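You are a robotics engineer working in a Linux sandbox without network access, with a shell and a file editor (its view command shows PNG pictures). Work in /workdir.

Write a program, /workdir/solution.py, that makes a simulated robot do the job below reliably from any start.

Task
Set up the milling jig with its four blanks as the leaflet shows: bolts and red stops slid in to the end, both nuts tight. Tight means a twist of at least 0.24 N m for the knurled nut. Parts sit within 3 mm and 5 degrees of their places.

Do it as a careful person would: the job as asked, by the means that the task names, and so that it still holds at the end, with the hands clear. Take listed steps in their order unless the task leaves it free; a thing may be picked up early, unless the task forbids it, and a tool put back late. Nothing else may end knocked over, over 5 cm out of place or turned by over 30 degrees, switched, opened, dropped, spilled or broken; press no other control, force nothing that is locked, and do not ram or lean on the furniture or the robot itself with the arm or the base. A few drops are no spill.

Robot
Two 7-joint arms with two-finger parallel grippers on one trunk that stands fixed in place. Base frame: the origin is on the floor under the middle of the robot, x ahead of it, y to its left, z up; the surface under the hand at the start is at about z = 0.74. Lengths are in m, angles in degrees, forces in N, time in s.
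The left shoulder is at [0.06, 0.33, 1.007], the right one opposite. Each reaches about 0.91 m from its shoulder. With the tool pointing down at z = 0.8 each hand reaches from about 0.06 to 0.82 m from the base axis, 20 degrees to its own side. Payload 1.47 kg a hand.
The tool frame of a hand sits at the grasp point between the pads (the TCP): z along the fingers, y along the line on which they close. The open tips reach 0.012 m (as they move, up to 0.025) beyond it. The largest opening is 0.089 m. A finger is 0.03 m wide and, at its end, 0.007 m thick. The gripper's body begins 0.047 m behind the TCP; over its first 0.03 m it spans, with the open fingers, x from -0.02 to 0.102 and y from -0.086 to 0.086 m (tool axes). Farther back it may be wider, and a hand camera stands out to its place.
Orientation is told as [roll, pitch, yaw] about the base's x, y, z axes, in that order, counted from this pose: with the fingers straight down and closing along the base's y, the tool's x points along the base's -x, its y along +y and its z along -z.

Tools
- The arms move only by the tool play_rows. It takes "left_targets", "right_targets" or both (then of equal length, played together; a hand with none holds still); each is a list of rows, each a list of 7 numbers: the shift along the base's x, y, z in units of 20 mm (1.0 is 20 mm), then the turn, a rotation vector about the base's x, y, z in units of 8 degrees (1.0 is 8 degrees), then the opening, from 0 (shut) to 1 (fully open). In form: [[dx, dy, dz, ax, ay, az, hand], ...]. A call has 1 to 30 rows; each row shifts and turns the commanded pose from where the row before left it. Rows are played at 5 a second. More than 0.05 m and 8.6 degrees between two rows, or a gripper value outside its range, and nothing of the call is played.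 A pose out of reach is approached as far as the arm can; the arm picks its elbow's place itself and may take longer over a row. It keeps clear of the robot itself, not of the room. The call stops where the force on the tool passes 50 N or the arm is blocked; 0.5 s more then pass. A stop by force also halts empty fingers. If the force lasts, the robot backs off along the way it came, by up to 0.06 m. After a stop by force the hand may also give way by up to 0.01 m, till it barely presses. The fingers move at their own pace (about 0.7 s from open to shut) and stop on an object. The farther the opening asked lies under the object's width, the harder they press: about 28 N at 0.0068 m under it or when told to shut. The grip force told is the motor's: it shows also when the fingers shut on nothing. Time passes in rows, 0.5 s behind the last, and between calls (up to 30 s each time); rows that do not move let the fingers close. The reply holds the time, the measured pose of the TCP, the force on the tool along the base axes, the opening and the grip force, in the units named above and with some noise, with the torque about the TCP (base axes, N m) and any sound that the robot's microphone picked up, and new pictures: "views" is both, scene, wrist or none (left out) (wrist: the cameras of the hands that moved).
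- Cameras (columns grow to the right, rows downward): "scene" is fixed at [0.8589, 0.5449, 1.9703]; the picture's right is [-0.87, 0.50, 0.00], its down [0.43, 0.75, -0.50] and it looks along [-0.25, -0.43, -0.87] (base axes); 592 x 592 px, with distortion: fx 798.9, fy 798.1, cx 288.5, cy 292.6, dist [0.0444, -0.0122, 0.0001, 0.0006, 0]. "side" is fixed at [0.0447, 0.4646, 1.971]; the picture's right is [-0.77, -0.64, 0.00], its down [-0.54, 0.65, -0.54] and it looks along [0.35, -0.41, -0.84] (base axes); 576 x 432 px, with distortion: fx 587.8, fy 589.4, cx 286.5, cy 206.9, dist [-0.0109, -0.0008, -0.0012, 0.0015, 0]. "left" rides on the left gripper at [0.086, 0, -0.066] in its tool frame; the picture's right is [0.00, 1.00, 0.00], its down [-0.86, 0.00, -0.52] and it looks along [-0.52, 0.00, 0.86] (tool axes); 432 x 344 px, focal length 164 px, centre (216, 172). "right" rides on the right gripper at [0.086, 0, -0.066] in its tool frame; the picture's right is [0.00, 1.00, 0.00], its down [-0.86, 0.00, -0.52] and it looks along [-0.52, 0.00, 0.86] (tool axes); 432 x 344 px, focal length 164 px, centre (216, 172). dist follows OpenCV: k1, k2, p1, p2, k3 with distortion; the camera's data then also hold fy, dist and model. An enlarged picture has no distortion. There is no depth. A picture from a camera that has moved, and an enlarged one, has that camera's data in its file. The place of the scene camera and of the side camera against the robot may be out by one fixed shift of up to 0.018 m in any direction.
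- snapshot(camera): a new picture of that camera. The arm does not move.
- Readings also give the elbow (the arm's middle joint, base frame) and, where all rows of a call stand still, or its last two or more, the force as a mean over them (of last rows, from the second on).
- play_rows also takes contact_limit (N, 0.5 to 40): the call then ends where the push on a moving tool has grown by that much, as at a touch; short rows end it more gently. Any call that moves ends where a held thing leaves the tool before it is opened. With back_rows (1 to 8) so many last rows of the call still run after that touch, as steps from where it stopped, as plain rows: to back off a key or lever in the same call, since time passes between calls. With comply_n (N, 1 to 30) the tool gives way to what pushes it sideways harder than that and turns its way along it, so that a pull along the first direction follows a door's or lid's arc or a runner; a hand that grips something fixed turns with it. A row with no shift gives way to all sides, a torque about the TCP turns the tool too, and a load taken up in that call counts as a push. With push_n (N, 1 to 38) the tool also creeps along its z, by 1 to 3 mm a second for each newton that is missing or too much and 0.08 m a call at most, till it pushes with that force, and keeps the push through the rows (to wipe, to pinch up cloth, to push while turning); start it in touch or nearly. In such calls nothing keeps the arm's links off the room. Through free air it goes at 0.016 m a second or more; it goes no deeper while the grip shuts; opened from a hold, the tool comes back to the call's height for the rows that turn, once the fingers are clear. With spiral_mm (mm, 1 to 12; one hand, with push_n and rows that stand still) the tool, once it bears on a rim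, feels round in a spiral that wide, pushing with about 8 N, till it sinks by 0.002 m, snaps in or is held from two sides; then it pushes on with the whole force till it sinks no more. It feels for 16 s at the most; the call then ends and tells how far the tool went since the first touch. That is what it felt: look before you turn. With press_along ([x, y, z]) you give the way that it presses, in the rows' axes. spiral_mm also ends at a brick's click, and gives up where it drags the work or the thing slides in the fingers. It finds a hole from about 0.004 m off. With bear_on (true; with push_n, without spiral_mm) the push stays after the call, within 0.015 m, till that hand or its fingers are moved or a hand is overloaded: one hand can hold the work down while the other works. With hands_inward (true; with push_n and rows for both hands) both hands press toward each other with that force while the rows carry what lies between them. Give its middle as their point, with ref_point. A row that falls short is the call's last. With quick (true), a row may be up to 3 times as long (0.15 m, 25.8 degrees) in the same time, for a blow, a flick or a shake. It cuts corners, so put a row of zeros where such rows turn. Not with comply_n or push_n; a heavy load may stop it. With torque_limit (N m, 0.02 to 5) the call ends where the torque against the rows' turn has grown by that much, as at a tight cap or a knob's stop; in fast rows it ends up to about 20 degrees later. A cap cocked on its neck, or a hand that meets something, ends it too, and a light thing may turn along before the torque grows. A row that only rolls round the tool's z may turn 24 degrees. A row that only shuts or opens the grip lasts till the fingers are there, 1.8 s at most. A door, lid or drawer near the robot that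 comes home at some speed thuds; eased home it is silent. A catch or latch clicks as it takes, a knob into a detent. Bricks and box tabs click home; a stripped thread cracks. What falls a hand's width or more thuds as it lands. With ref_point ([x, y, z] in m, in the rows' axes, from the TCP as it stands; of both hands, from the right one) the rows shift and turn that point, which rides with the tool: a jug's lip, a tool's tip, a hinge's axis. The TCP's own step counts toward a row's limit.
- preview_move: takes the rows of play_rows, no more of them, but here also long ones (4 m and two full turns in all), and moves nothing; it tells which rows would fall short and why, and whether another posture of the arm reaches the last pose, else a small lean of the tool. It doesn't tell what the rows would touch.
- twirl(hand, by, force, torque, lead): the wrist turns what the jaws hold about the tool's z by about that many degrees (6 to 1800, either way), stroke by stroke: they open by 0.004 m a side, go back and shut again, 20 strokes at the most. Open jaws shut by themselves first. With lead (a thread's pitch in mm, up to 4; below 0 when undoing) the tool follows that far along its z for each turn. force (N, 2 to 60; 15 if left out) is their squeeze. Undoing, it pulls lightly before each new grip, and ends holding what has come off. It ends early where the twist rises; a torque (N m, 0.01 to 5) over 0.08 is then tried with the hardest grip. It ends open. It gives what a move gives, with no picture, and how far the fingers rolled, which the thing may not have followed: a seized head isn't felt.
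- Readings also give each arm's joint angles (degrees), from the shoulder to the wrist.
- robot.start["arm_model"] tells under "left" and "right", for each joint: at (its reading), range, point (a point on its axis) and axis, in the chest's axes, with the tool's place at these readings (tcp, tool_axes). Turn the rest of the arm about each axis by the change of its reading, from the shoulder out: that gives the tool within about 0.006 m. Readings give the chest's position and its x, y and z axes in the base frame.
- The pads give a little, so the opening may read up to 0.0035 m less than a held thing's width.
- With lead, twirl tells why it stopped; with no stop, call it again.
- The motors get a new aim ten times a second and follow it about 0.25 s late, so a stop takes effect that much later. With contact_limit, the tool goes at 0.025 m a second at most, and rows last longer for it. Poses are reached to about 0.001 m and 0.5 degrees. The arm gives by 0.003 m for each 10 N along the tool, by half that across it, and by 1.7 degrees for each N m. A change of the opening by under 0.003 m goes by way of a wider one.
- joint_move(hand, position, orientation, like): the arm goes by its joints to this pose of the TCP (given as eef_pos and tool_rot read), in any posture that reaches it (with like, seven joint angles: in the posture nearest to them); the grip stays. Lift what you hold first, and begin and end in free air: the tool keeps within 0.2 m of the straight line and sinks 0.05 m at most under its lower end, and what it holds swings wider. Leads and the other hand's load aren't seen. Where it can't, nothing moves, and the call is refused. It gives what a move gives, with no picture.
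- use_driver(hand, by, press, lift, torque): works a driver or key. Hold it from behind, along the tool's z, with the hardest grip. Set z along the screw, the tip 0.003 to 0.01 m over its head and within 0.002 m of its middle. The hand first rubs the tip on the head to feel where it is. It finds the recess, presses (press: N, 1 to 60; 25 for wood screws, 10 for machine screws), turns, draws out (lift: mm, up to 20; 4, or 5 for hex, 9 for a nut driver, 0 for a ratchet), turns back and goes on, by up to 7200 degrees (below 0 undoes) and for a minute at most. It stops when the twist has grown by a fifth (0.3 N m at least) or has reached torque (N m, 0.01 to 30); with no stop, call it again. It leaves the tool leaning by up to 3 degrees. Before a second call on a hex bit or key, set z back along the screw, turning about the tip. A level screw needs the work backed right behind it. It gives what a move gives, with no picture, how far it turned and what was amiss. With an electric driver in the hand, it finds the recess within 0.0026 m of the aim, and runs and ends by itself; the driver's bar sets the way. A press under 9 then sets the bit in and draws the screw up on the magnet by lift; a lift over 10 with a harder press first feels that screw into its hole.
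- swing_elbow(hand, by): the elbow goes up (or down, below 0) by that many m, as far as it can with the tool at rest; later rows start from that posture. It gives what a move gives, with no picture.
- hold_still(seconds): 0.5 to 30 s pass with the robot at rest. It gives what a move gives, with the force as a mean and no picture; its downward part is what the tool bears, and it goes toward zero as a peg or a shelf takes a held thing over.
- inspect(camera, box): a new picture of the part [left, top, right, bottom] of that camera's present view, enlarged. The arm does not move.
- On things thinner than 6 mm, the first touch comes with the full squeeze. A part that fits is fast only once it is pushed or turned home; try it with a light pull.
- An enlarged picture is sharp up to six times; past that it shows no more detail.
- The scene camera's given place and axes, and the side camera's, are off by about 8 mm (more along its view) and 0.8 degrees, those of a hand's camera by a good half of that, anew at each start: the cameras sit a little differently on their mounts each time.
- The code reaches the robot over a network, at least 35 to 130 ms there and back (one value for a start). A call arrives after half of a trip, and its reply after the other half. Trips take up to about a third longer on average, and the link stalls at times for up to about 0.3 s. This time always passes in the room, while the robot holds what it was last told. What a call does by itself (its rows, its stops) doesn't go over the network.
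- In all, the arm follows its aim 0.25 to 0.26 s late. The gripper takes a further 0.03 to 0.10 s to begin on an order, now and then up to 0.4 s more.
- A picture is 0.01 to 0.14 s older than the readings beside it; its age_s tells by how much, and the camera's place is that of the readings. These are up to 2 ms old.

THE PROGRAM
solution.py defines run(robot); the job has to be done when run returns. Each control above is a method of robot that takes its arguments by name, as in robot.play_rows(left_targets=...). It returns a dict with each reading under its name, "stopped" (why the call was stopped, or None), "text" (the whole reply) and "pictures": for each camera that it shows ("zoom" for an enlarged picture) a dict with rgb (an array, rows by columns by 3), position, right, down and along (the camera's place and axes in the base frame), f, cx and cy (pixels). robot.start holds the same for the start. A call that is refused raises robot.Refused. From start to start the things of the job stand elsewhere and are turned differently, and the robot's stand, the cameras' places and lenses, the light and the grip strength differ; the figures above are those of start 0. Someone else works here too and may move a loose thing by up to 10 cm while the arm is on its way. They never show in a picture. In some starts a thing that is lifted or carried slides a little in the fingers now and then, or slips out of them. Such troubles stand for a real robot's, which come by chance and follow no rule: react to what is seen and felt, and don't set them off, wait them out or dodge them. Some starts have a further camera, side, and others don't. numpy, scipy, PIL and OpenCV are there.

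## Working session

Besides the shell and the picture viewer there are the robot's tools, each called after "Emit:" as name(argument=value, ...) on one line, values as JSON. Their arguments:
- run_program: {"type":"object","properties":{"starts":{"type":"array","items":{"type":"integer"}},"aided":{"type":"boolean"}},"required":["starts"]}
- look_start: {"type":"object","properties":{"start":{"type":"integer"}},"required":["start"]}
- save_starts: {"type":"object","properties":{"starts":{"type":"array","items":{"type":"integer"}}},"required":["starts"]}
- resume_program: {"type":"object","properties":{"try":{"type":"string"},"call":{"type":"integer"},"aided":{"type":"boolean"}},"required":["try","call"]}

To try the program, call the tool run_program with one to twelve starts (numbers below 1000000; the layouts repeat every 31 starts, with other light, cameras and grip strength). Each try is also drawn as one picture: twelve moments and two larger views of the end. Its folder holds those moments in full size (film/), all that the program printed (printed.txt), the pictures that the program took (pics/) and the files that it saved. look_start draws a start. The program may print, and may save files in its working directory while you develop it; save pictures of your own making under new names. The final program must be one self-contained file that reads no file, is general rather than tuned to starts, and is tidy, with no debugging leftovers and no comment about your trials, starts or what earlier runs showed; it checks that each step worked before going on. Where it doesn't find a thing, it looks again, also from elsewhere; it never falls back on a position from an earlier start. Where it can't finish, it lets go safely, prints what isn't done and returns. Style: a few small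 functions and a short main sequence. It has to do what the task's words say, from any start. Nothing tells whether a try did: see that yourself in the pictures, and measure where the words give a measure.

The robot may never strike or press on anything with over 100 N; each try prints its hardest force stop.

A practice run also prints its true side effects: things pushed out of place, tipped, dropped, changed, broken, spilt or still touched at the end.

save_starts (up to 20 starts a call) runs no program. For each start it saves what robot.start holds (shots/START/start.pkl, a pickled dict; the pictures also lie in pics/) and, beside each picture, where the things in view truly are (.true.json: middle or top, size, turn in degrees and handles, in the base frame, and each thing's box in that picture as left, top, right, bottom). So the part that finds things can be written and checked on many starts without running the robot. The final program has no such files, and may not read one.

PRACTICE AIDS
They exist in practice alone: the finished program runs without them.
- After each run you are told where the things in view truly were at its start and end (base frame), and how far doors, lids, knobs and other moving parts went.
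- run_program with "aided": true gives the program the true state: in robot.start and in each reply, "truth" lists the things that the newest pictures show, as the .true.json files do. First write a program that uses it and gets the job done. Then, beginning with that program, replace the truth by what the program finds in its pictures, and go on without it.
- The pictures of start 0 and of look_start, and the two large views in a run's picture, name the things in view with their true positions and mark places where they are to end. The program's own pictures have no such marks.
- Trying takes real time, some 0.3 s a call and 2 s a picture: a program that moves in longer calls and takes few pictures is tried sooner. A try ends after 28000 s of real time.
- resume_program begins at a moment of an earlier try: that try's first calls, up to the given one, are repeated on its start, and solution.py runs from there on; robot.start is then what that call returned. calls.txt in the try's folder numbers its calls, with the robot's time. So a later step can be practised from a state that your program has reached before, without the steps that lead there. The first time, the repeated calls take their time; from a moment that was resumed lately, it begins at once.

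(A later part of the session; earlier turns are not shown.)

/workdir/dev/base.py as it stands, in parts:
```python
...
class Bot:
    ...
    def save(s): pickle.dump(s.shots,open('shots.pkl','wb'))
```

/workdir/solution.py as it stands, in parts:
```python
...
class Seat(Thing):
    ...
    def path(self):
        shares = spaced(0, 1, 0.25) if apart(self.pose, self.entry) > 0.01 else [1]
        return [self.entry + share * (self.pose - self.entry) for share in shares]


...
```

View /workdir/dev/end213.png

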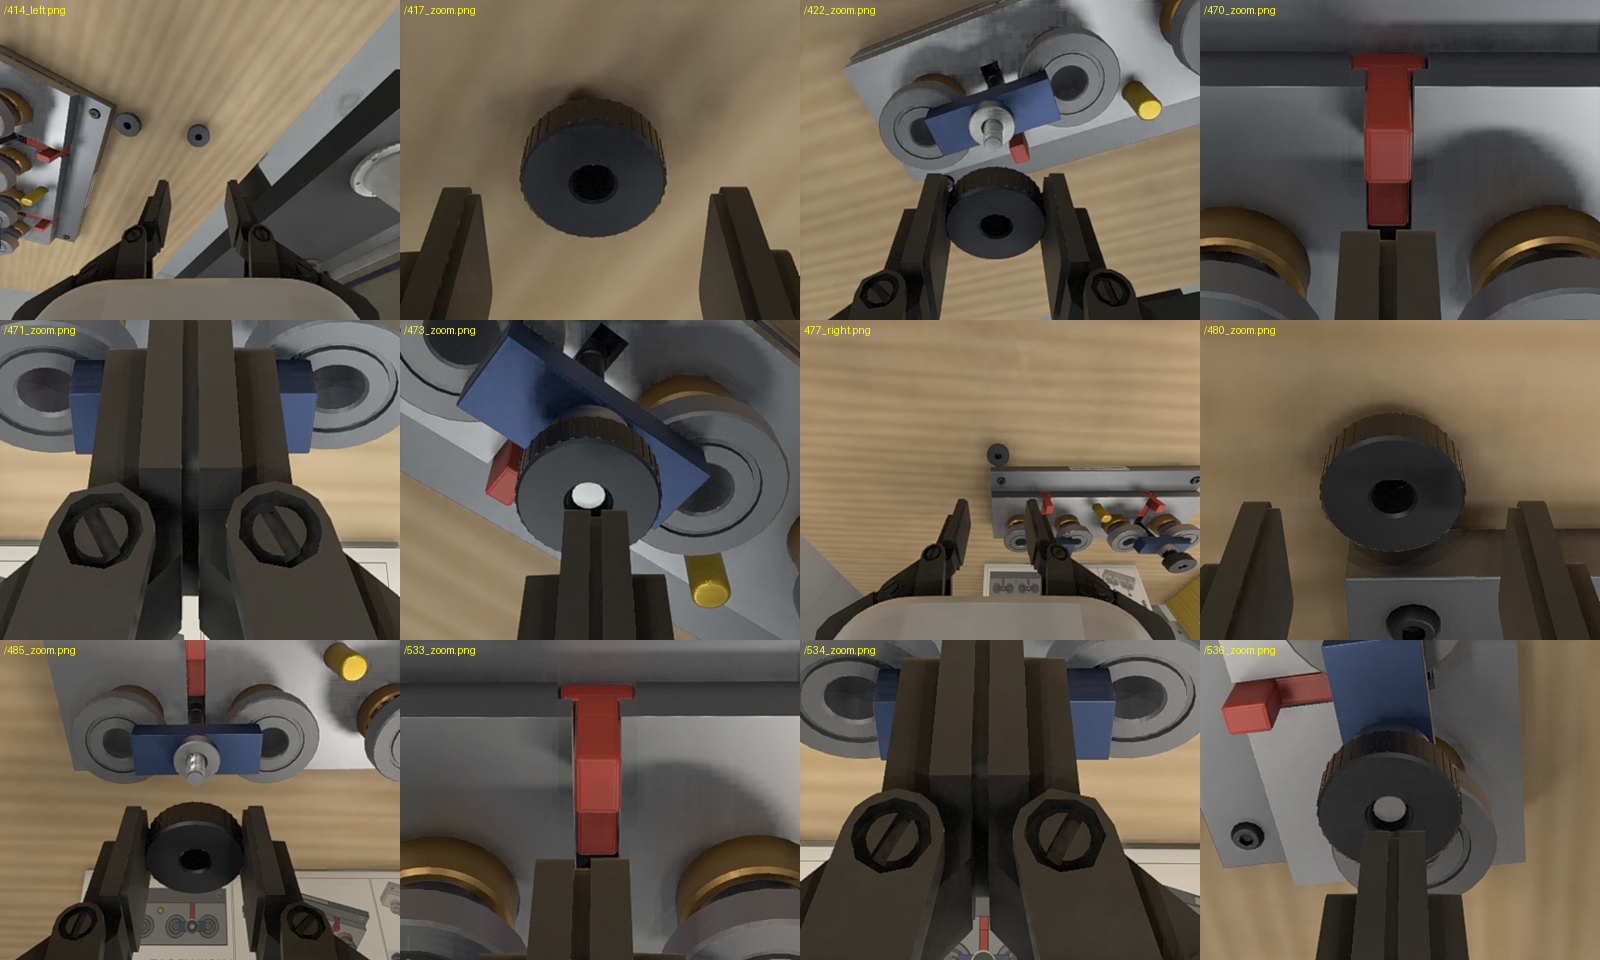

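View /workdir/dev/end041.png

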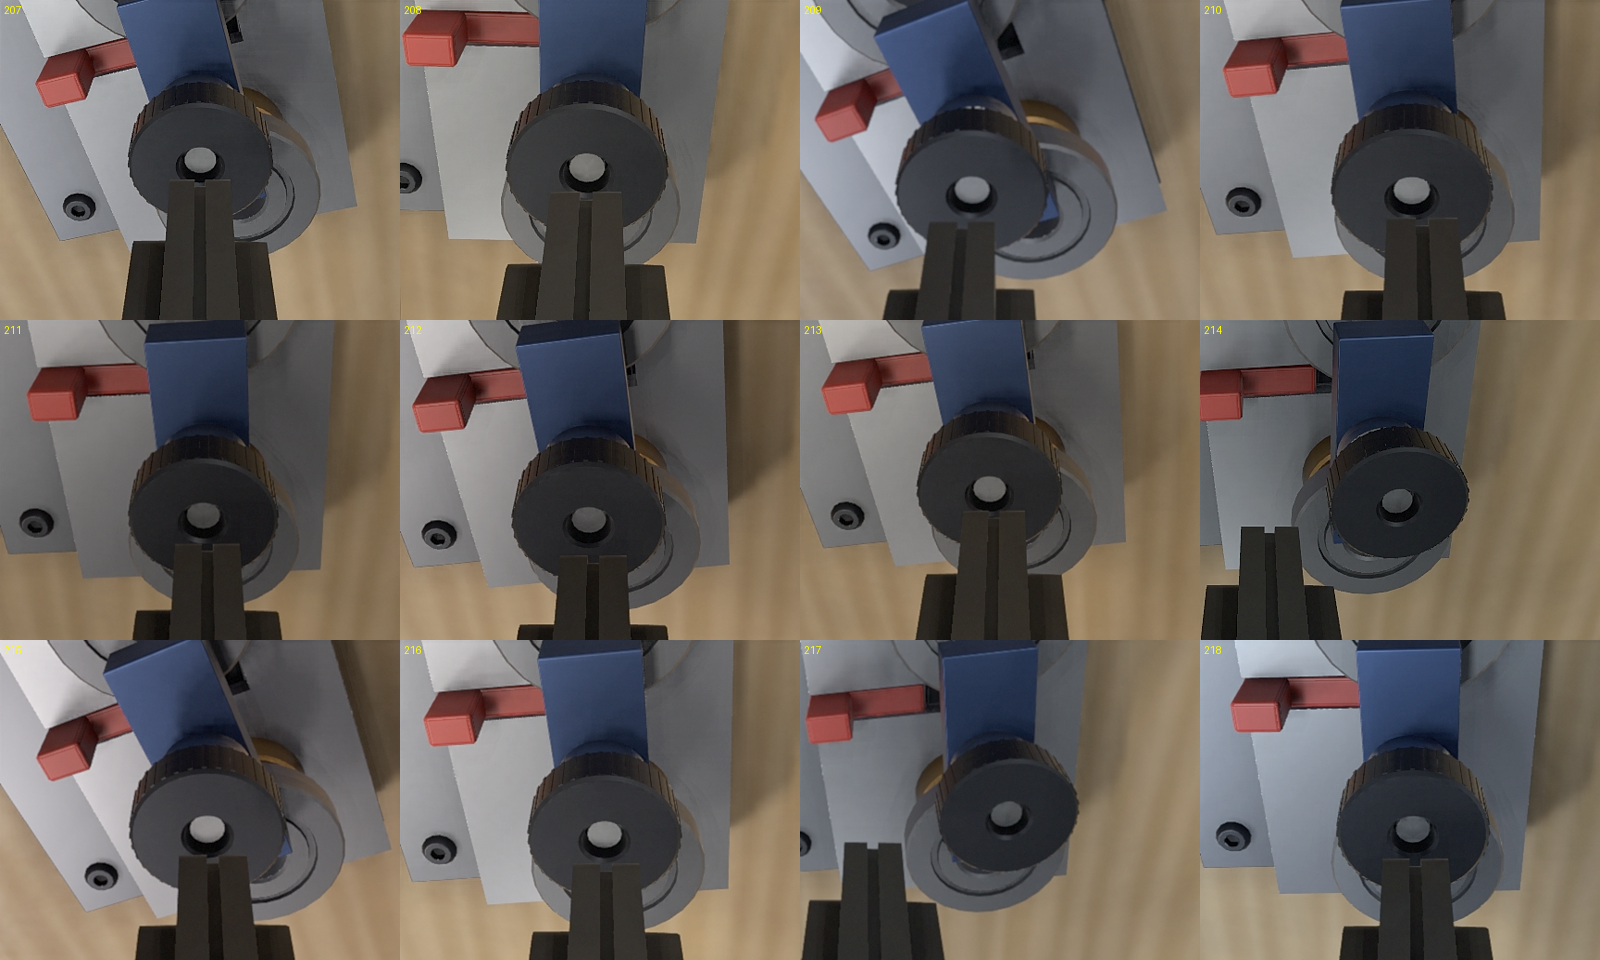

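Emit:
run_program(starts=[220,222,223,225,226,228,229,231,232,234,235,237])

```text
start 220: the program ran to its end; ended at 1347 s after 548 calls; force stops 0; side effects: none; picture: runs/042_start220/film.png
truly, at the start (base frame, m): bronze liner middle [0.491, 0.076, 0.757], turned -95.0 degrees; flanged blank middle [0.681, -0.144, 0.771], turned 158.0 degrees; bronze liner middle [0.426, -0.136, 0.757], turned -80.0 degrees; flanged blank middle [0.793, 0.136, 0.771], turned -148.0 degrees; bronze liner middle [0.589, 0.329, 0.757], turned -166.0 degrees; flanged blank middle [0.614, 0.093, 0.771], turned -139.0 degrees; bronze liner middle [0.693, 0.337, 0.757], turned 44.0 degrees; flanged blank middle [0.611, 0.208, 0.771], turned -19.0 degrees; slot bolt middle [0.621, -0.391, 0.79], turned -80.0 degrees; slot stop middle [0.696, -0.267, 0.76], turned -152.0 degrees; bridge clamp middle [0.357, -0.212, 0.747], turned -45.0 degrees; thick washer middle [0.333, -0.304, 0.744], turned -7.0 degrees; slot bolt middle [0.584, -0.48, 0.79], turned -87.0 degrees; slot stop middle [0.64, -0.459, 0.76], turned -77.0 degrees; bridge clamp middle [0.714, -0.573, 0.747], turned -176.0 degrees; thick washer middle [0.476, -0.322, 0.744], turned 45.0 degrees
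truly, at the end (base frame, m): bronze liner middle [0.591, -0.285, 0.777], turned -95.0 degrees; flanged blank middle [0.591, -0.285, 0.791], turned 179.0 degrees; bronze liner middle [0.591, -0.194, 0.777], turned -75.0 degrees; flanged blank middle [0.59, -0.015, 0.791], turned -168.0 degrees; bronze liner middle [0.59, -0.105, 0.777], turned 154.0 degrees; flanged blank middle [0.59, -0.194, 0.791], turned -168.0 degrees; bronze liner middle [0.59, -0.015, 0.777], turned 4.0 degrees; flanged blank middle [0.589, -0.105, 0.791], turned -50.0 degrees; slot bolt middle [0.59, -0.06, 0.811], turned -94.0 degrees; slot stop middle [0.553, -0.059, 0.78], turned -90.0 degrees; bridge clamp middle [0.59, -0.06, 0.829], turned -90.0 degrees; thick washer middle [0.59, -0.06, 0.84], turned -16.0 degrees; slot bolt middle [0.589, -0.239, 0.811], turned -91.0 degrees; slot stop middle [0.552, -0.24, 0.78], turned -91.0 degrees; bridge clamp middle [0.588, -0.239, 0.829], turned 90.0 degrees; thick washer middle [0.588, -0.239, 0.84], turned 54.0 degrees
Trouble: the right hand no longer finds a liner where it was
Trouble: the right hand no longer holds a washer as it took it
The jig is set up.

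start 222: the program ran to its end; ended at 1157 s after 490 calls; force stops 0; side effects: none; picture: runs/042_start222/film.png
truly, at the start (base frame, m): bronze liner middle [0.625, 0.369, 0.757], turned -148.0 degrees; flanged blank middle [0.615, 0.024, 0.771], turned -169.0 degrees; bronze liner middle [0.31, 0.248, 0.757], turned -167.0 degrees; flanged blank middle [0.424, 0.398, 0.771], turned 10.0 degrees; bronze liner middle [0.309, 0.033, 0.757], turned -44.0 degrees; flanged blank middle [0.402, -0.021, 0.771], turned 36.0 degrees; bronze liner middle [0.607, 0.176, 0.757], turned -85.0 degrees; flanged blank middle [0.748, 0.191, 0.771], turned 67.0 degrees; slot bolt middle [0.652, -0.219, 0.79], turned -122.0 degrees; slot stop middle [0.435, -0.334, 0.76], turned -92.0 degrees; bridge clamp middle [0.626, -0.452, 0.747], turned 86.0 degrees; thick washer middle [0.408, -0.403, 0.744], turned -89.0 degrees; slot bolt middle [0.682, -0.405, 0.79], turned -84.0 degrees; slot stop middle [0.612, -0.375, 0.76], turned -86.0 degrees; bridge clamp middle [0.358, -0.275, 0.747], turned 124.0 degrees; thick washer middle [0.349, -0.534, 0.744], turned -179.0 degrees
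truly, at the end (base frame, m): bronze liner middle [0.54, -0.145, 0.777], turned 163.0 degrees; flanged blank middle [0.54, -0.236, 0.791], turned -170.0 degrees; bronze liner middle [0.54, 0.035, 0.777], turned 175.0 degrees; flanged blank middle [0.54, -0.056, 0.791], turned -39.0 degrees; bronze liner middle [0.54, -0.235, 0.777], turned -53.0 degrees; flanged blank middle [0.541, -0.145, 0.791], turned 35.0 degrees; bronze liner middle [0.54, -0.055, 0.777], turned -114.0 degrees; flanged blank middle [0.54, 0.034, 0.791], turned 46.0 degrees; slot bolt middle [0.54, -0.01, 0.811], turned -94.0 degrees; slot stop middle [0.502, -0.19, 0.78], turned -91.0 degrees; bridge clamp middle [0.54, -0.01, 0.829], turned 90.0 degrees; thick washer middle [0.539, -0.189, 0.84], turned -60.0 degrees; slot bolt middle [0.539, -0.19, 0.811], turned -94.0 degrees; slot stop middle [0.503, -0.01, 0.78], turned -91.0 degrees; bridge clamp middle [0.539, -0.189, 0.829], turned 90.0 degrees; thick washer middle [0.54, -0.01, 0.84], turned -110.0 degrees
The jig is set up.

start 223: the program ran to its end; ended at 1255 s after 537 calls; force stops 0; side effects: none; picture: runs/042_start223/film.png
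truly, at the start (base frame, m): bronze liner middle [0.372, 0.071, 0.757], turned -147.0 degrees; flanged blank middle [0.609, 0.033, 0.771], turned -150.0 degrees; bronze liner middle [0.266, 0.277, 0.757], turned -51.0 degrees; flanged blank middle [0.636, 0.268, 0.771], turned -174.0 degrees; bronze liner middle [0.592, 0.408, 0.757], turned -105.0 degrees; flanged blank middle [0.51, 0.303, 0.771], turned -105.0 degrees; bronze liner middle [0.389, 0.223, 0.757], turned -21.0 degrees; flanged blank middle [0.612, 0.117, 0.771], turned 85.0 degrees; slot bolt middle [0.611, -0.207, 0.79], turned -55.0 degrees; slot stop middle [0.417, -0.172, 0.76], turned -83.0 degrees; bridge clamp middle [0.756, -0.285, 0.747], turned 38.0 degrees; thick washer middle [0.586, -0.435, 0.744], turned -52.0 degrees; slot bolt middle [0.555, -0.347, 0.79], turned -128.0 degrees; slot stop middle [0.537, -0.281, 0.76], turned -100.0 degrees; bridge clamp middle [0.448, -0.333, 0.747], turned -171.0 degrees; thick washer middle [0.478, -0.494, 0.744], turned 179.0 degrees
truly, at the end (base frame, m): bronze liner middle [0.54, -0.185, 0.777], turned -165.0 degrees; flanged blank middle [0.54, -0.185, 0.791], turned -151.0 degrees; bronze liner middle [0.54, 0.086, 0.777], turned -83.0 degrees; flanged blank middle [0.541, -0.005, 0.791], turned 155.0 degrees; bronze liner middle [0.541, -0.095, 0.777], turned -163.0 degrees; flanged blank middle [0.54, 0.086, 0.791], turned -135.0 degrees; bronze liner middle [0.541, -0.005, 0.777], turned -41.0 degrees; flanged blank middle [0.541, -0.096, 0.791], turned 64.0 degrees; slot bolt middle [0.54, -0.14, 0.811], turned -94.0 degrees; slot stop middle [0.503, 0.04, 0.78], turned -91.0 degrees; bridge clamp middle [0.539, -0.14, 0.829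], turned 90.0 degrees; thick washer middle [0.539, -0.14, 0.84], turned -12.0 degrees; slot bolt middle [0.54, 0.04, 0.811], turned -94.0 degrees; slot stop middle [0.503, -0.14, 0.78], turned -91.0 degrees; bridge clamp middle [0.539, 0.04, 0.829], turned -90.0 degrees; thick washer middle [0.539, 0.04, 0.84], turned -120.0 degrees
Trouble: the left hand no longer finds a liner where it was
Trouble: a liner slipped out of the left hand
Trouble: a nut slipped out of the right hand
The jig is set up.

start 225: the program ran to its end; ended at 1503 s after 655 calls; force stops 0; side effects: none; picture: runs/042_start225/film.png
truly, at the start (base frame, m): bronze liner middle [0.347, 0.244, 0.757], turned 74.0 degrees; flanged blank middle [0.656, 0.009, 0.771], turned -171.0 degrees; bronze liner middle [0.389, 0.132, 0.757], turned 116.0 degrees; flanged blank middle [0.803, 0.386, 0.771], turned -78.0 degrees; bronze liner middle [0.45, 0.357, 0.757], turned 86.0 degrees; flanged blank middle [0.538, 0.281, 0.771], turned -8.0 degrees; bronze liner middle [0.505, 0.547, 0.757], turned 7.0 degrees; flanged blank middle [0.656, 0.465, 0.771], turned -54.0 degrees; slot bolt middle [0.688, -0.154, 0.79], turned -103.0 degrees; slot stop middle [0.667, -0.065, 0.76], turned 113.0 degrees; bridge clamp middle [0.606, -0.39, 0.747], turned 82.0 degrees; thick washer middle [0.629, -0.156, 0.744], turned 91.0 degrees; slot bolt middle [0.548, -0.275, 0.79], turned -120.0 degrees; slot stop middle [0.585, -0.226, 0.76], turned -66.0 degrees; bridge clamp middle [0.368, -0.406, 0.747], turned 110.0 degrees; thick washer middle [0.616, -0.283, 0.744], turned 121.0 degrees
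truly, at the end (base frame, m): bronze liner middle [0.59, -0.085, 0.777], turned 44.0 degrees; flanged blank middle [0.591, -0.085, 0.791], turned 179.0 degrees; bronze liner middle [0.59, 0.095, 0.777], turned 111.0 degrees; flanged blank middle [0.591, 0.186, 0.791], turned -118.0 degrees; bronze liner middle [0.591, 0.005, 0.777], turned -143.0 degrees; flanged blank middle [0.59, 0.094, 0.791], turned -29.0 degrees; bronze liner middle [0.591, 0.186, 0.777], turned -43.0 degrees; flanged blank middle [0.591, 0.005, 0.791], turned -103.0 degrees; slot bolt middle [0.589, -0.04, 0.811], turned -94.0 degrees; slot stop middle [0.552, 0.14, 0.78], turned -91.0 degrees; bridge clamp middle [0.589, 0.141, 0.829], turned 90.0 degrees; thick washer middle [0.589, -0.04, 0.84], turned 100.0 degrees; slot bolt middle [0.589, 0.14, 0.811], turned -94.0 degrees; slot stop middle [0.552, -0.04, 0.78], turned -91.0 degrees; bridge clamp middle [0.589, -0.04, 0.829], turned -90.0 degrees; thick washer middle [0.589, 0.141, 0.84], turned 152.0 degrees
Trouble: the right hand no longer holds a stop as it took it
Trouble: the left hand no longer holds a stop as it took it
Trouble: a liner slipped out of the right hand
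Trouble: the left hand no longer finds a liner where it was
Trouble: a clamp slipped out of the right hand
Trouble: a nut slipped out of the right hand
The jig is set up.

start 226: the program ran to its end; ended at 1424 s after 566 calls; force stops 0; side effects: none; picture: runs/042_start226/film.png
truly, at the start (base frame, m): bronze liner middle [0.441, 0.221, 0.757], turned 64.0 degrees; flanged blank middle [0.605, 0.305, 0.771], turned -4.0 degrees; bronze liner middle [0.679, 0.318, 0.757], turned -82.0 degrees; flanged blank middle [0.639, 0.419, 0.771], turned -101.0 degrees; bronze liner middle [0.838, 0.352, 0.757], turned 25.0 degrees; flanged blank middle [0.689, 0.2, 0.771], turned -73.0 degrees; bronze liner middle [0.552, 0.512, 0.757], turned -1.0 degrees; flanged blank middle [0.387, 0.351, 0.771], turned -77.0 degrees; slot bolt middle [0.585, -0.115, 0.79], turned -60.0 degrees; slot stop middle [0.725, 0.067, 0.76], turned 138.0 degrees; bridge clamp middle [0.428, -0.429, 0.747], turned -154.0 degrees; thick washer middle [0.415, -0.025, 0.744], turned -178.0 degrees; slot bolt middle [0.658, -0.207, 0.79], turned -95.0 degrees; slot stop middle [0.547, -0.202, 0.76], turned -84.0 degrees; bridge clamp middle [0.803, -0.227, 0.747], turned -66.0 degrees; thick washer middle [0.478, -0.163, 0.744], turned -2.0 degrees
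truly, at the end (base frame, m): bronze liner middle [0.59, 0.055, 0.777], turned 44.0 degrees; flanged blank middle [0.591, 0.234, 0.791], turned -24.0 degrees; bronze liner middle [0.591, 0.145, 0.777], turned -101.0 degrees; flanged blank middle [0.59, 0.054, 0.791], turned -141.0 degrees; bronze liner middle [0.591, 0.235, 0.777], turned 77.0 degrees; flanged blank middle [0.591, 0.145, 0.791], turned -84.0 degrees; bronze liner middle [0.59, -0.035, 0.777], turned -64.0 degrees; flanged blank middle [0.59, -0.035, 0.791], turned -117.0 degrees; slot bolt middle [0.59, 0.19, 0.811], turned -94.0 degrees; slot stop middle [0.553, 0.011, 0.78], turned -90.0 degrees; bridge clamp middle [0.59, 0.19, 0.829], turned -90.0 degrees; thick washer middle [0.59, 0.19, 0.84], turned -148.0 degrees; slot bolt middle [0.59, 0.01, 0.811], turned -94.0 degrees; slot stop middle [0.553, 0.19, 0.78], turned -91.0 degrees; bridge clamp middle [0.589, 0.01, 0.829], turned -90.0 degrees; thick washer middle [0.589, 0.01, 0.84], turned 18.0 degrees
Trouble: the left hand no longer holds a liner as it took it
The jig is set up.

start 228: the program ran to its end; ended at 1193 s after 510 calls; force stops 0; side effects: none; picture: runs/042_start228/film.png
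truly, at the start (base frame, m): bronze liner middle [0.321, 0.048, 0.757], turned 58.0 degrees; flanged blank middle [0.517, 0.198, 0.771], turned 29.0 degrees; bronze liner middle [0.273, 0.324, 0.757], turned 43.0 degrees; flanged blank middle [0.554, 0.294, 0.771], turned -149.0 degrees; bronze liner middle [0.739, 0.322, 0.757], turned -75.0 degrees; flanged blank middle [0.633, 0.001, 0.771], turned -4.0 degrees; bronze liner middle [0.465, 0.317, 0.757], turned 77.0 degrees; flanged blank middle [0.613, 0.086, 0.771], turned -165.0 degrees; slot bolt middle [0.572, -0.289, 0.79], turned -118.0 degrees; slot stop middle [0.663, -0.122, 0.76], turned -86.0 degrees; bridge clamp middle [0.433, -0.445, 0.747], turned 168.0 degrees; thick washer middle [0.623, -0.455, 0.744], turned -32.0 degrees; slot bolt middle [0.643, -0.279, 0.79], turned -61.0 degrees; slot stop middle [0.611, -0.208, 0.76], turned -106.0 degrees; bridge clamp middle [0.45, -0.365, 0.747], turned -176.0 degrees; thick washer middle [0.531, -0.448, 0.744], turned 82.0 degrees
truly, at the end (base frame, m): bronze liner middle [0.541, -0.185, 0.777], turned 47.0 degrees; flanged blank middle [0.541, -0.005, 0.791], turned 9.0 degrees; bronze liner middle [0.54, 0.086, 0.777], turned 93.0 degrees; flanged blank middle [0.54, 0.085, 0.791], turned -179.0 degrees; bronze liner middle [0.54, -0.005, 0.777], turned -118.0 degrees; flanged blank middle [0.541, -0.185, 0.791], turned -4.0 degrees; bronze liner middle [0.539, -0.095, 0.777], turned 47.0 degrees; flanged blank middle [0.54, -0.095, 0.791], turned 176.0 degrees; slot bolt middle [0.539, 0.04, 0.811], turned -94.0 degrees; slot stop middle [0.502, 0.04, 0.78], turned -91.0 degrees; bridge clamp middle [0.539, -0.14, 0.829], turned -90.0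 degrees; slot bolt middle [0.539, -0.14, 0.811], turned -94.0 degrees; slot stop middle [0.502, -0.14, 0.78], turned -91.0 degrees; bridge clamp middle [0.539, 0.04, 0.829], turned -90.0 degrees; thick washer middle [0.538, -0.14, 0.84], turned 111.0 degrees; setting pin middle [0.5, -0.05, 0.785], turned 59.0 degrees
Trouble: the left hand no longer holds a liner as it took it
Trouble: the left hand no longer finds a liner where it was
The jig is set up.

start 229: the program ran to its end; ended at 1164 s after 487 calls; force stops 0; side effects: none; picture: runs/042_start229/film.png
truly, at the start (base frame, m): bronze liner middle [0.337, 0.011, 0.757], turned 100.0 degrees; flanged blank middle [0.612, 0.116, 0.771], turned 17.0 degrees; bronze liner middle [0.412, -0.026, 0.757], turned 13.0 degrees; flanged blank middle [0.645, 0.229, 0.771], turned 93.0 degrees; bronze liner middle [0.461, 0.362, 0.757], turned 41.0 degrees; flanged blank middle [0.5, 0.171, 0.771], turned -101.0 degrees; bronze liner middle [0.538, 0.363, 0.757], turned 0.0 degrees; flanged blank middle [0.622, -0.064, 0.771], turned 12.0 degrees; slot bolt middle [0.6, -0.386, 0.79], turned -85.0 degrees; slot stop middle [0.629, -0.241, 0.76], turned -129.0 degrees; bridge clamp middle [0.713, -0.359, 0.747], turned 21.0 degrees; thick washer middle [0.646, -0.142, 0.744], turned -53.0 degrees; slot bolt middle [0.539, -0.362, 0.79], turned -120.0 degrees; slot stop middle [0.569, -0.441, 0.76], turned -119.0 degrees; bridge clamp middle [0.709, -0.536, 0.747], turned -6.0 degrees; thick washer middle [0.396, -0.272, 0.744], turned 144.0 degrees
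truly, at the end (base frame, m): bronze liner middle [0.54, -0.285, 0.777], turned 95.0 degrees; flanged blank middle [0.54, -0.106, 0.791], turned -4.0 degrees; bronze liner middle [0.539, -0.196, 0.777], turned 13.0 degrees; flanged blank middle [0.54, -0.015, 0.791], turned 63.0 degrees; bronze liner middle [0.54, -0.105, 0.777], turned -5.0 degrees; flanged blank middle [0.539, -0.196, 0.791], turned -111.0 degrees; bronze liner middle [0.54, -0.015, 0.777], turned -35.0 degrees; flanged blank middle [0.54, -0.286, 0.791], turned 24.0 degrees; slot bolt middle [0.54, -0.06, 0.811], turned -94.0 degrees; slot stop middle [0.503, -0.24, 0.78], turned -91.0 degrees; bridge clamp middle [0.54, -0.24, 0.829], turned 90.0 degrees; thick washer middle [0.54, -0.24, 0.84], turned -61.0 degrees; slot bolt middle [0.54, -0.24, 0.811], turned -94.0 degrees; slot stop middle [0.503, -0.06, 0.78], turned -91.0 degrees; bridge clamp middle [0.539, -0.06, 0.829], turned 90.0 degrees; thick washer middle [0.539, -0.06, 0.84], turned 164.0 degrees
Trouble: the right hand no longer finds a blank where it was
The jig is set up.

start 231: the program ran to its end; ended at 1152 s after 487 calls; force stops 0; side effects: none; picture: runs/042_start231/film.png
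truly, at the start (base frame, m): bronze liner middle [0.659, -0.099, 0.757], turned -122.0 degrees; flanged blank middle [0.605, 0.096, 0.771], turned -113.0 degrees; bronze liner middle [0.46, 0.295, 0.757], turned 4.0 degrees; flanged blank middle [0.325, 0.087, 0.771], turned -69.0 degrees; bronze liner middle [0.474, 0.367, 0.757], turned -68.0 degrees; flanged blank middle [0.645, -0.006, 0.771], turned -175.0 degrees; bronze liner middle [0.556, 0.38, 0.757], turned -63.0 degrees; flanged blank middle [0.655, 0.228, 0.771], turned -129.0 degrees; slot bolt middle [0.681, -0.2, 0.79], turned -84.0 degrees; slot stop middle [0.439, -0.33, 0.76], turned -77.0 degrees; bridge clamp middle [0.581, -0.459, 0.747], turned -63.0 degrees; thick washer middle [0.383, -0.25, 0.744], turned 37.0 degrees; slot bolt middle [0.66, -0.381, 0.79], turned -125.0 degrees; slot stop middle [0.669, -0.292, 0.76], turned -86.0 degrees; bridge clamp middle [0.476, -0.581, 0.747], turned 81.0 degrees; thick washer middle [0.625, -0.231, 0.744], turned 76.0 degrees
truly, at the end (base frame, m): bronze liner middle [0.541, -0.235, 0.777], turned -102.0 degrees; flanged blank middle [0.541, 0.035, 0.791], turned -119.0 degrees; bronze liner middle [0.54, -0.145, 0.777], turned -36.0 degrees; flanged blank middle [0.54, -0.145, 0.791], turned -89.0 degrees; bronze liner middle [0.54, -0.055, 0.777], turned -125.0 degrees; flanged blank middle [0.541, -0.235, 0.791], turned -164.0 degrees; bronze liner middle [0.54, 0.035, 0.777], turned -115.0 degrees; flanged blank middle [0.54, -0.055, 0.791], turned -159.0 degrees; slot bolt middle [0.54, -0.19, 0.811], turned -94.0 degrees; slot stop middle [0.503, -0.01, 0.78], turned -91.0 degrees; bridge clamp middle [0.54, -0.19, 0.829], turned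 -90.0 degrees; thick washer middle [0.539, -0.19, 0.84], turned 33.0 degrees; slot bolt middle [0.54, -0.01, 0.811], turned -94.0 degrees; slot stop middle [0.503, -0.19, 0.78], turned -91.0 degrees; bridge clamp middle [0.539, -0.009, 0.829], turned 89.0 degrees; thick washer middle [0.539, -0.01, 0.84], turned 96.0 degrees
Trouble: a liner slipped out of the left hand
Trouble: a liner slipped out of the left hand
The jig is set up.

start 232: the program ran to its end; ended at 1201 s after 477 calls; force stops 0; side effects: none; picture: runs/042_start232/film.png
truly, at the start (base frame, m): bronze liner middle [0.355, 0.109, 0.757], turned 104.0 degrees; flanged blank middle [0.421, -0.032, 0.771], turned 164.0 degrees; bronze liner middle [0.397, 0.308, 0.757], turned 38.0 degrees; flanged blank middle [0.719, 0.45, 0.771], turned -7.0 degrees; bronze liner middle [0.524, 0.484, 0.757], turned -168.0 degrees; flanged blank middle [0.68, -0.013, 0.771], turned 119.0 degrees; bronze liner middle [0.561, 0.404, 0.757], turned -139.0 degrees; flanged blank middle [0.368, 0.408, 0.771], turned 59.0 degrees; slot bolt middle [0.665, -0.179, 0.79], turned -88.0 degrees; slot stop middle [0.708, -0.103, 0.76], turned 17.0 degrees; bridge clamp middle [0.388, -0.461, 0.747], turned -19.0 degrees; thick washer middle [0.658, -0.266, 0.744], turned 176.0 degrees; slot bolt middle [0.585, -0.271, 0.79], turned -81.0 degrees; slot stop middle [0.5, -0.166, 0.76], turned -81.0 degrees; bridge clamp middle [0.607, -0.362, 0.747], turned -97.0 degrees; thick washer middle [0.42, -0.173, 0.744], turned 166.0 degrees
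truly, at the end (base frame, m): bronze liner middle [0.59, -0.085, 0.777], turned 94.0 degrees; flanged blank middle [0.59, 0.005, 0.791], turned 174.0 degrees; bronze liner middle [0.59, 0.095, 0.777], turned 8.0 degrees; flanged blank middle [0.591, 0.095, 0.791], turned -36.0 degrees; bronze liner middle [0.59, 0.185, 0.777], turned 153.0 degrees; flanged blank middle [0.591, 0.185, 0.791], turned 119.0 degrees; bronze liner middle [0.59, 0.005, 0.777], turned -180.0 degrees; flanged blank middle [0.59, -0.085, 0.791], turned 9.0 degrees; slot bolt middle [0.59, 0.14, 0.811], turned -94.0 degrees; slot stop middle [0.553, -0.04, 0.78], turned -91.0 degrees; bridge clamp middle [0.59, -0.04, 0.829], turned 90.0 degrees; thick washer middle [0.59, -0.04, 0.84], turned -172.0 degrees; slot bolt middle [0.59, -0.04, 0.811], turned -94.0 degrees; slot stop middle [0.553, 0.14, 0.78], turned -91.0 degrees; bridge clamp middle [0.589, 0.14, 0.829], turned -91.0 degrees; thick washer middle [0.59, 0.141, 0.84], turned -164.0 degrees
The jig is set up.

start 234: the program ran to its end; ended at 1336 s after 571 calls; force stops 0; side effects: none; picture: runs/042_start234/film.png
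truly, at the start (base frame, m): bronze liner middle [0.382, 0.339, 0.757], turned 31.0 degrees; flanged blank middle [0.554, 0.215, 0.771], turned 57.0 degrees; bronze liner middle [0.659, 0.456, 0.757], turned 80.0 degrees; flanged blank middle [0.459, 0.174, 0.771], turned -16.0 degrees; bronze liner middle [0.54, 0.488, 0.757], turned 12.0 degrees; flanged blank middle [0.571, 0.387, 0.771], turned -10.0 degrees; bronze liner middle [0.497, 0.297, 0.757], turned 90.0 degrees; flanged blank middle [0.661, 0.351, 0.771], turned -64.0 degrees; slot bolt middle [0.744, -0.109, 0.79], turned -68.0 degrees; slot stop middle [0.72, -0.215, 0.76], turned -11.0 degrees; bridge clamp middle [0.566, -0.251, 0.747], turned -118.0 degrees; thick washer middle [0.436, 0.077, 0.744], turned -84.0 degrees; slot bolt middle [0.665, -0.222, 0.79], turned -88.0 degrees; slot stop middle [0.718, -0.29, 0.76], turned -51.0 degrees; bridge clamp middle [0.871, -0.211, 0.747], turned -62.0 degrees; thick washer middle [0.619, -0.432, 0.744], turned -174.0 degrees
truly, at the end (base frame, m): bronze liner middle [0.59, -0.135, 0.777], turned -31.0 degrees; flanged blank middle [0.59, 0.135, 0.791], turned 47.0 degrees; bronze liner middle [0.59, 0.045, 0.777], turned 30.0 degrees; flanged blank middle [0.591, -0.135, 0.791], turned -41.0 degrees; bronze liner middle [0.59, 0.135, 0.777], turned -28.0 degrees; flanged blank middle [0.591, 0.045, 0.791], turned -52.0 degrees; bronze liner middle [0.59, -0.045, 0.777], turned 50.0 degrees; flanged blank middle [0.59, -0.046, 0.791], turned -104.0 degrees; slot bolt middle [0.59, -0.09, 0.811], turned -92.0 degrees; slot stop middle [0.553, 0.09, 0.78], turned -91.0 degrees; bridge clamp middle [0.589, 0.09, 0.829], turned -91.0 degrees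; thick washer middle [0.589, -0.091, 0.84], turned -104.0 degrees; slot bolt middle [0.59, 0.09, 0.811], turned -94.0 degrees; slot stop middle [0.553, -0.09, 0.78], turned -91.0 degrees; bridge clamp middle [0.589, -0.091, 0.829], turned -90.0 degrees; thick washer middle [0.59, 0.089, 0.84], turned -125.0 degrees
Trouble: the right hand no longer holds a stop as it took it
Trouble: the left hand no longer finds a liner where it was
Trouble: a blank slipped out of the right hand
The jig is set up.

start 235: the program ran to its end; ended at 1605 s after 674 calls; force stops 0; side effects: none; picture: runs/042_start235/film.png
truly, at the start (base frame, m): bronze liner middle [0.407, 0.189, 0.757], turned -159.0 degrees; flanged blank middle [0.641, 0.219, 0.771], turned -35.0 degrees; bronze liner middle [0.551, 0.24, 0.757], turned -175.0 degrees; flanged blank middle [0.728, -0.044, 0.771], turned 70.0 degrees; bronze liner middle [0.627, 0.311, 0.757], turned -79.0 degrees; flanged blank middle [0.708, 0.116, 0.771], turned -5.0 degrees; bronze liner middle [0.735, 0.434, 0.757], turned 17.0 degrees; flanged blank middle [0.425, -0.015, 0.771], turned 179.0 degrees; slot bolt middle [0.79, -0.301, 0.79], turned -119.0 degrees; slot stop middle [0.73, -0.212, 0.76], turned -69.0 degrees; bridge clamp middle [0.648, -0.494, 0.747], turned 56.0 degrees; thick washer middle [0.454, -0.114, 0.744], turned -72.0 degrees; slot bolt middle [0.638, -0.271, 0.79], turned -87.0 degrees; slot stop middle [0.54, -0.34, 0.76], turned -102.0 degrees; bridge clamp middle [0.821, -0.427, 0.747], turned 144.0 degrees; thick washer middle [0.79, -0.121, 0.744], turned -78.0 degrees
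truly, at the end (base frame, m): bronze liner middle [0.641, -0.185, 0.777], turned 104.0 degrees; flanged blank middle [0.64, -0.005, 0.791], turned -53.0 degrees; bronze liner middle [0.641, -0.094, 0.777], turned 157.0 degrees; flanged blank middle [0.641, -0.094, 0.791], turned 49.0 degrees; bronze liner middle [0.64, 0.086, 0.777], turned -28.0 degrees; flanged blank middle [0.641, 0.086, 0.791], turned -15.0 degrees; bronze liner middle [0.64, -0.005, 0.777], turned -24.0 degrees; flanged blank middle [0.641, -0.184, 0.791], turned 167.0 degrees; slot bolt middle [0.64, -0.14, 0.811], turned -94.0 degrees; slot stop middle [0.603, -0.139, 0.78], turned -90.0 degrees; bridge clamp middle [0.639, 0.04, 0.829], turned 89.0 degrees; thick washer middle [0.639, 0.04, 0.84], turned -72.0 degrees; slot bolt middle [0.64, 0.04, 0.811], turned -94.0 degrees; slot stop middle [0.603, 0.04, 0.78], turned -90.0 degrees; bridge clamp middle [0.64, -0.14, 0.829], turned 88.0 degrees; thick washer middle [0.64, -0.14, 0.84], turned -82.0 degrees
Trouble: a bolt slipped out of the right hand
Trouble: a liner slipped out of the right hand
Trouble: the left hand no longer finds a liner where it was
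Trouble: a liner slipped out of the right hand
The jig is set up.

start 237: the program ran to its end; ended at 1192 s after 458 calls; force stops 0; side effects: none; picture: runs/042_start237/film.png
truly, at the start (base frame, m): bronze liner middle [0.323, 0.418, 0.757], turned -12.0 degrees; flanged blank middle [0.397, 0.086, 0.771], turned -164.0 degrees; bronze liner middle [0.669, 0.168, 0.757], turned 122.0 degrees; flanged blank middle [0.486, 0.354, 0.771], turned -47.0 degrees; bronze liner middle [0.619, 0.32, 0.757], turned -52.0 degrees; flanged blank middle [0.625, -0.014, 0.771], turned -19.0 degrees; bronze liner middle [0.664, 0.474, 0.757], turned 61.0 degrees; flanged blank middle [0.755, 0.383, 0.771], turned -70.0 degrees; slot bolt middle [0.638, -0.154, 0.79], turned -124.0 degrees; slot stop middle [0.48, -0.188, 0.76], turned -105.0 degrees; bridge clamp middle [0.567, -0.358, 0.747], turned -87.0 degrees; thick washer middle [0.626, 0.083, 0.744], turned 98.0 degrees; slot bolt middle [0.694, -0.257, 0.79], turned -83.0 degrees; slot stop middle [0.565, -0.183, 0.76], turned -79.0 degrees; bridge clamp middle [0.36, -0.133, 0.747], turned 26.0 degrees; thick washer middle [0.604, -0.25, 0.744], turned -159.0 degrees
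truly, at the end (base frame, m): bronze liner middle [0.541, 0.005, 0.777], turned -72.0 degrees; flanged blank middle [0.54, 0.094, 0.791], turned -164.0 degrees; bronze liner middle [0.54, -0.085, 0.777], turned 91.0 degrees; flanged blank middle [0.541, 0.004, 0.791], turned -87.0 degrees; bronze liner middle [0.54, 0.095, 0.777], turned -82.0 degrees; flanged blank middle [0.541, -0.085, 0.791], turned -29.0 degrees; bronze liner middle [0.54, 0.185, 0.777], turned 32.0 degrees; flanged blank middle [0.54, 0.184, 0.791], turned -100.0 degrees; slot bolt middle [0.54, 0.14, 0.811], turned -94.0 degrees; slot stop middle [0.503, 0.14, 0.78], turned -91.0 degrees; bridge clamp middle [0.539, -0.04, 0.829], turned -90.0 degrees; thick washer middle [0.539, -0.04, 0.84], turned 70.0 degrees; slot bolt middle [0.54, -0.04, 0.811], turned -94.0 degrees; slot stop middle [0.503, -0.04, 0.78], turned -91.0 degrees; bridge clamp middle [0.54, 0.14, 0.829], turned 89.0 degrees; thick washer middle [0.54, 0.14, 0.84], turned -120.0 degrees
The jig is set up.
```

```bash
cd /workdir; cmp solution.py dev/final_041.py && cmp solution.py runs/042_start237/solution.py && echo same
cat runs/04[12]_start*/printed.txt | sed -E 's/(left|right) //; s/an? (liner|blank|washer|nut|clamp|stop|bolt|pin)/X/' | sort | uniq -c; for p in "slipped" "no longer holds" "slipped|no longer holds" "no longer finds|not as planned"; do echo "$p: $(grep -lE "$p" runs/04[12]_start*/printed.txt | wc -l) tries"; done
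python - <<'E'
import glob,os
from PIL import Image, ImageDraw
W,H=266,212
tiles=[]
for d in sorted(glob.glob('runs/04[12]_start*')):
    fs=sorted(glob.glob(d+'/pics/*.png'))
    n=[int(os.path.basename(f).split('_')[0]) for f in fs]
    gaps=[i+1 for i in range(len(n)-1) if n[i+1]-n[i]>=35]
    i=gaps[0]
    while i+1<len(fs) and 'zoom' in fs[i+1]: i+=1
    tiles.append((d[-3:]+' nut 1',fs[i]))
    if '042' in d: tiles.append((d[-3:]+' nut 2',fs[-1]))
    if d.endswith('228'): extra=[(d[-3:]+' before nut 1',fs[gaps[0]-1])]
tiles+=extra
m=Image.new('RGB',(6*W,7*H))
for i,(t,f) in enumerate(tiles):
    im=Image.open(f).convert('RGB').resize((W,H)).point(lambda v:int(255*(v/255)**0.7))
    ImageDraw.Draw(im).text((4,4),t,fill=(255,255,0))
    m.paste(im,(i%6*W,i//6*H))
m.save('/workdir/dev/end042.png')
E
```

```text
same
     24 The jig is set up.
     14 Trouble: X slipped out of the hand
     11 Trouble: the hand no longer finds X where it was
      6 Trouble: the hand no longer holds X as it took it
      1 Trouble: the way to X is not as planned
slipped: 7 tries
no longer holds: 5 tries
slipped|no longer holds: 10 tries
no longer finds|not as planned: 12 tries
```

View /workdir/dev/end042.png

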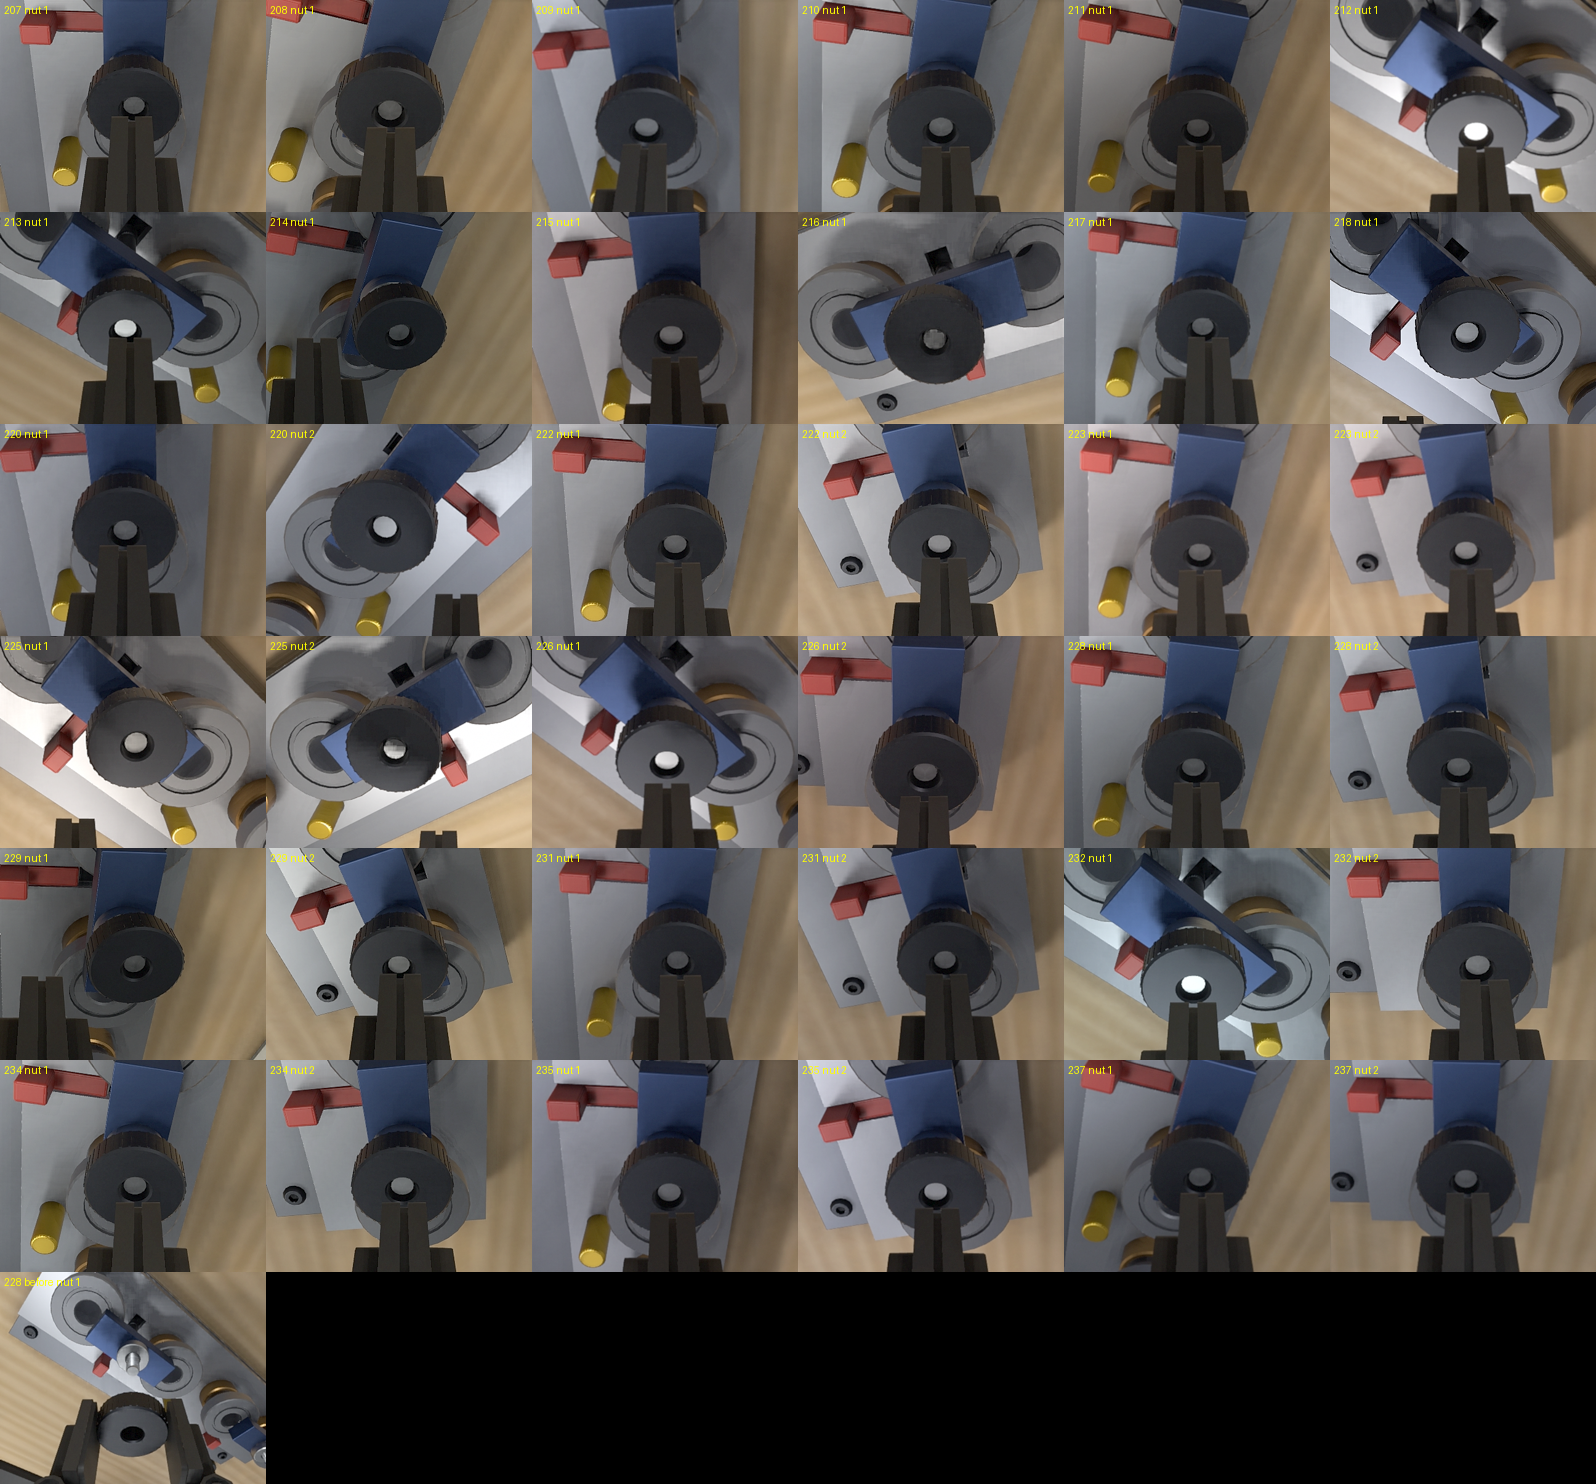

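```bash
cd /workdir; cmp solution.py runs/041_start207/solution.py && cmp solution.py runs/042_start237/solution.py && echo "identical to the tested file"; grep -c -E "DBG|pickle|truth" solution.py; wc -l solution.py
```

```text
identical to the tested file
0
2008 solution.py
```

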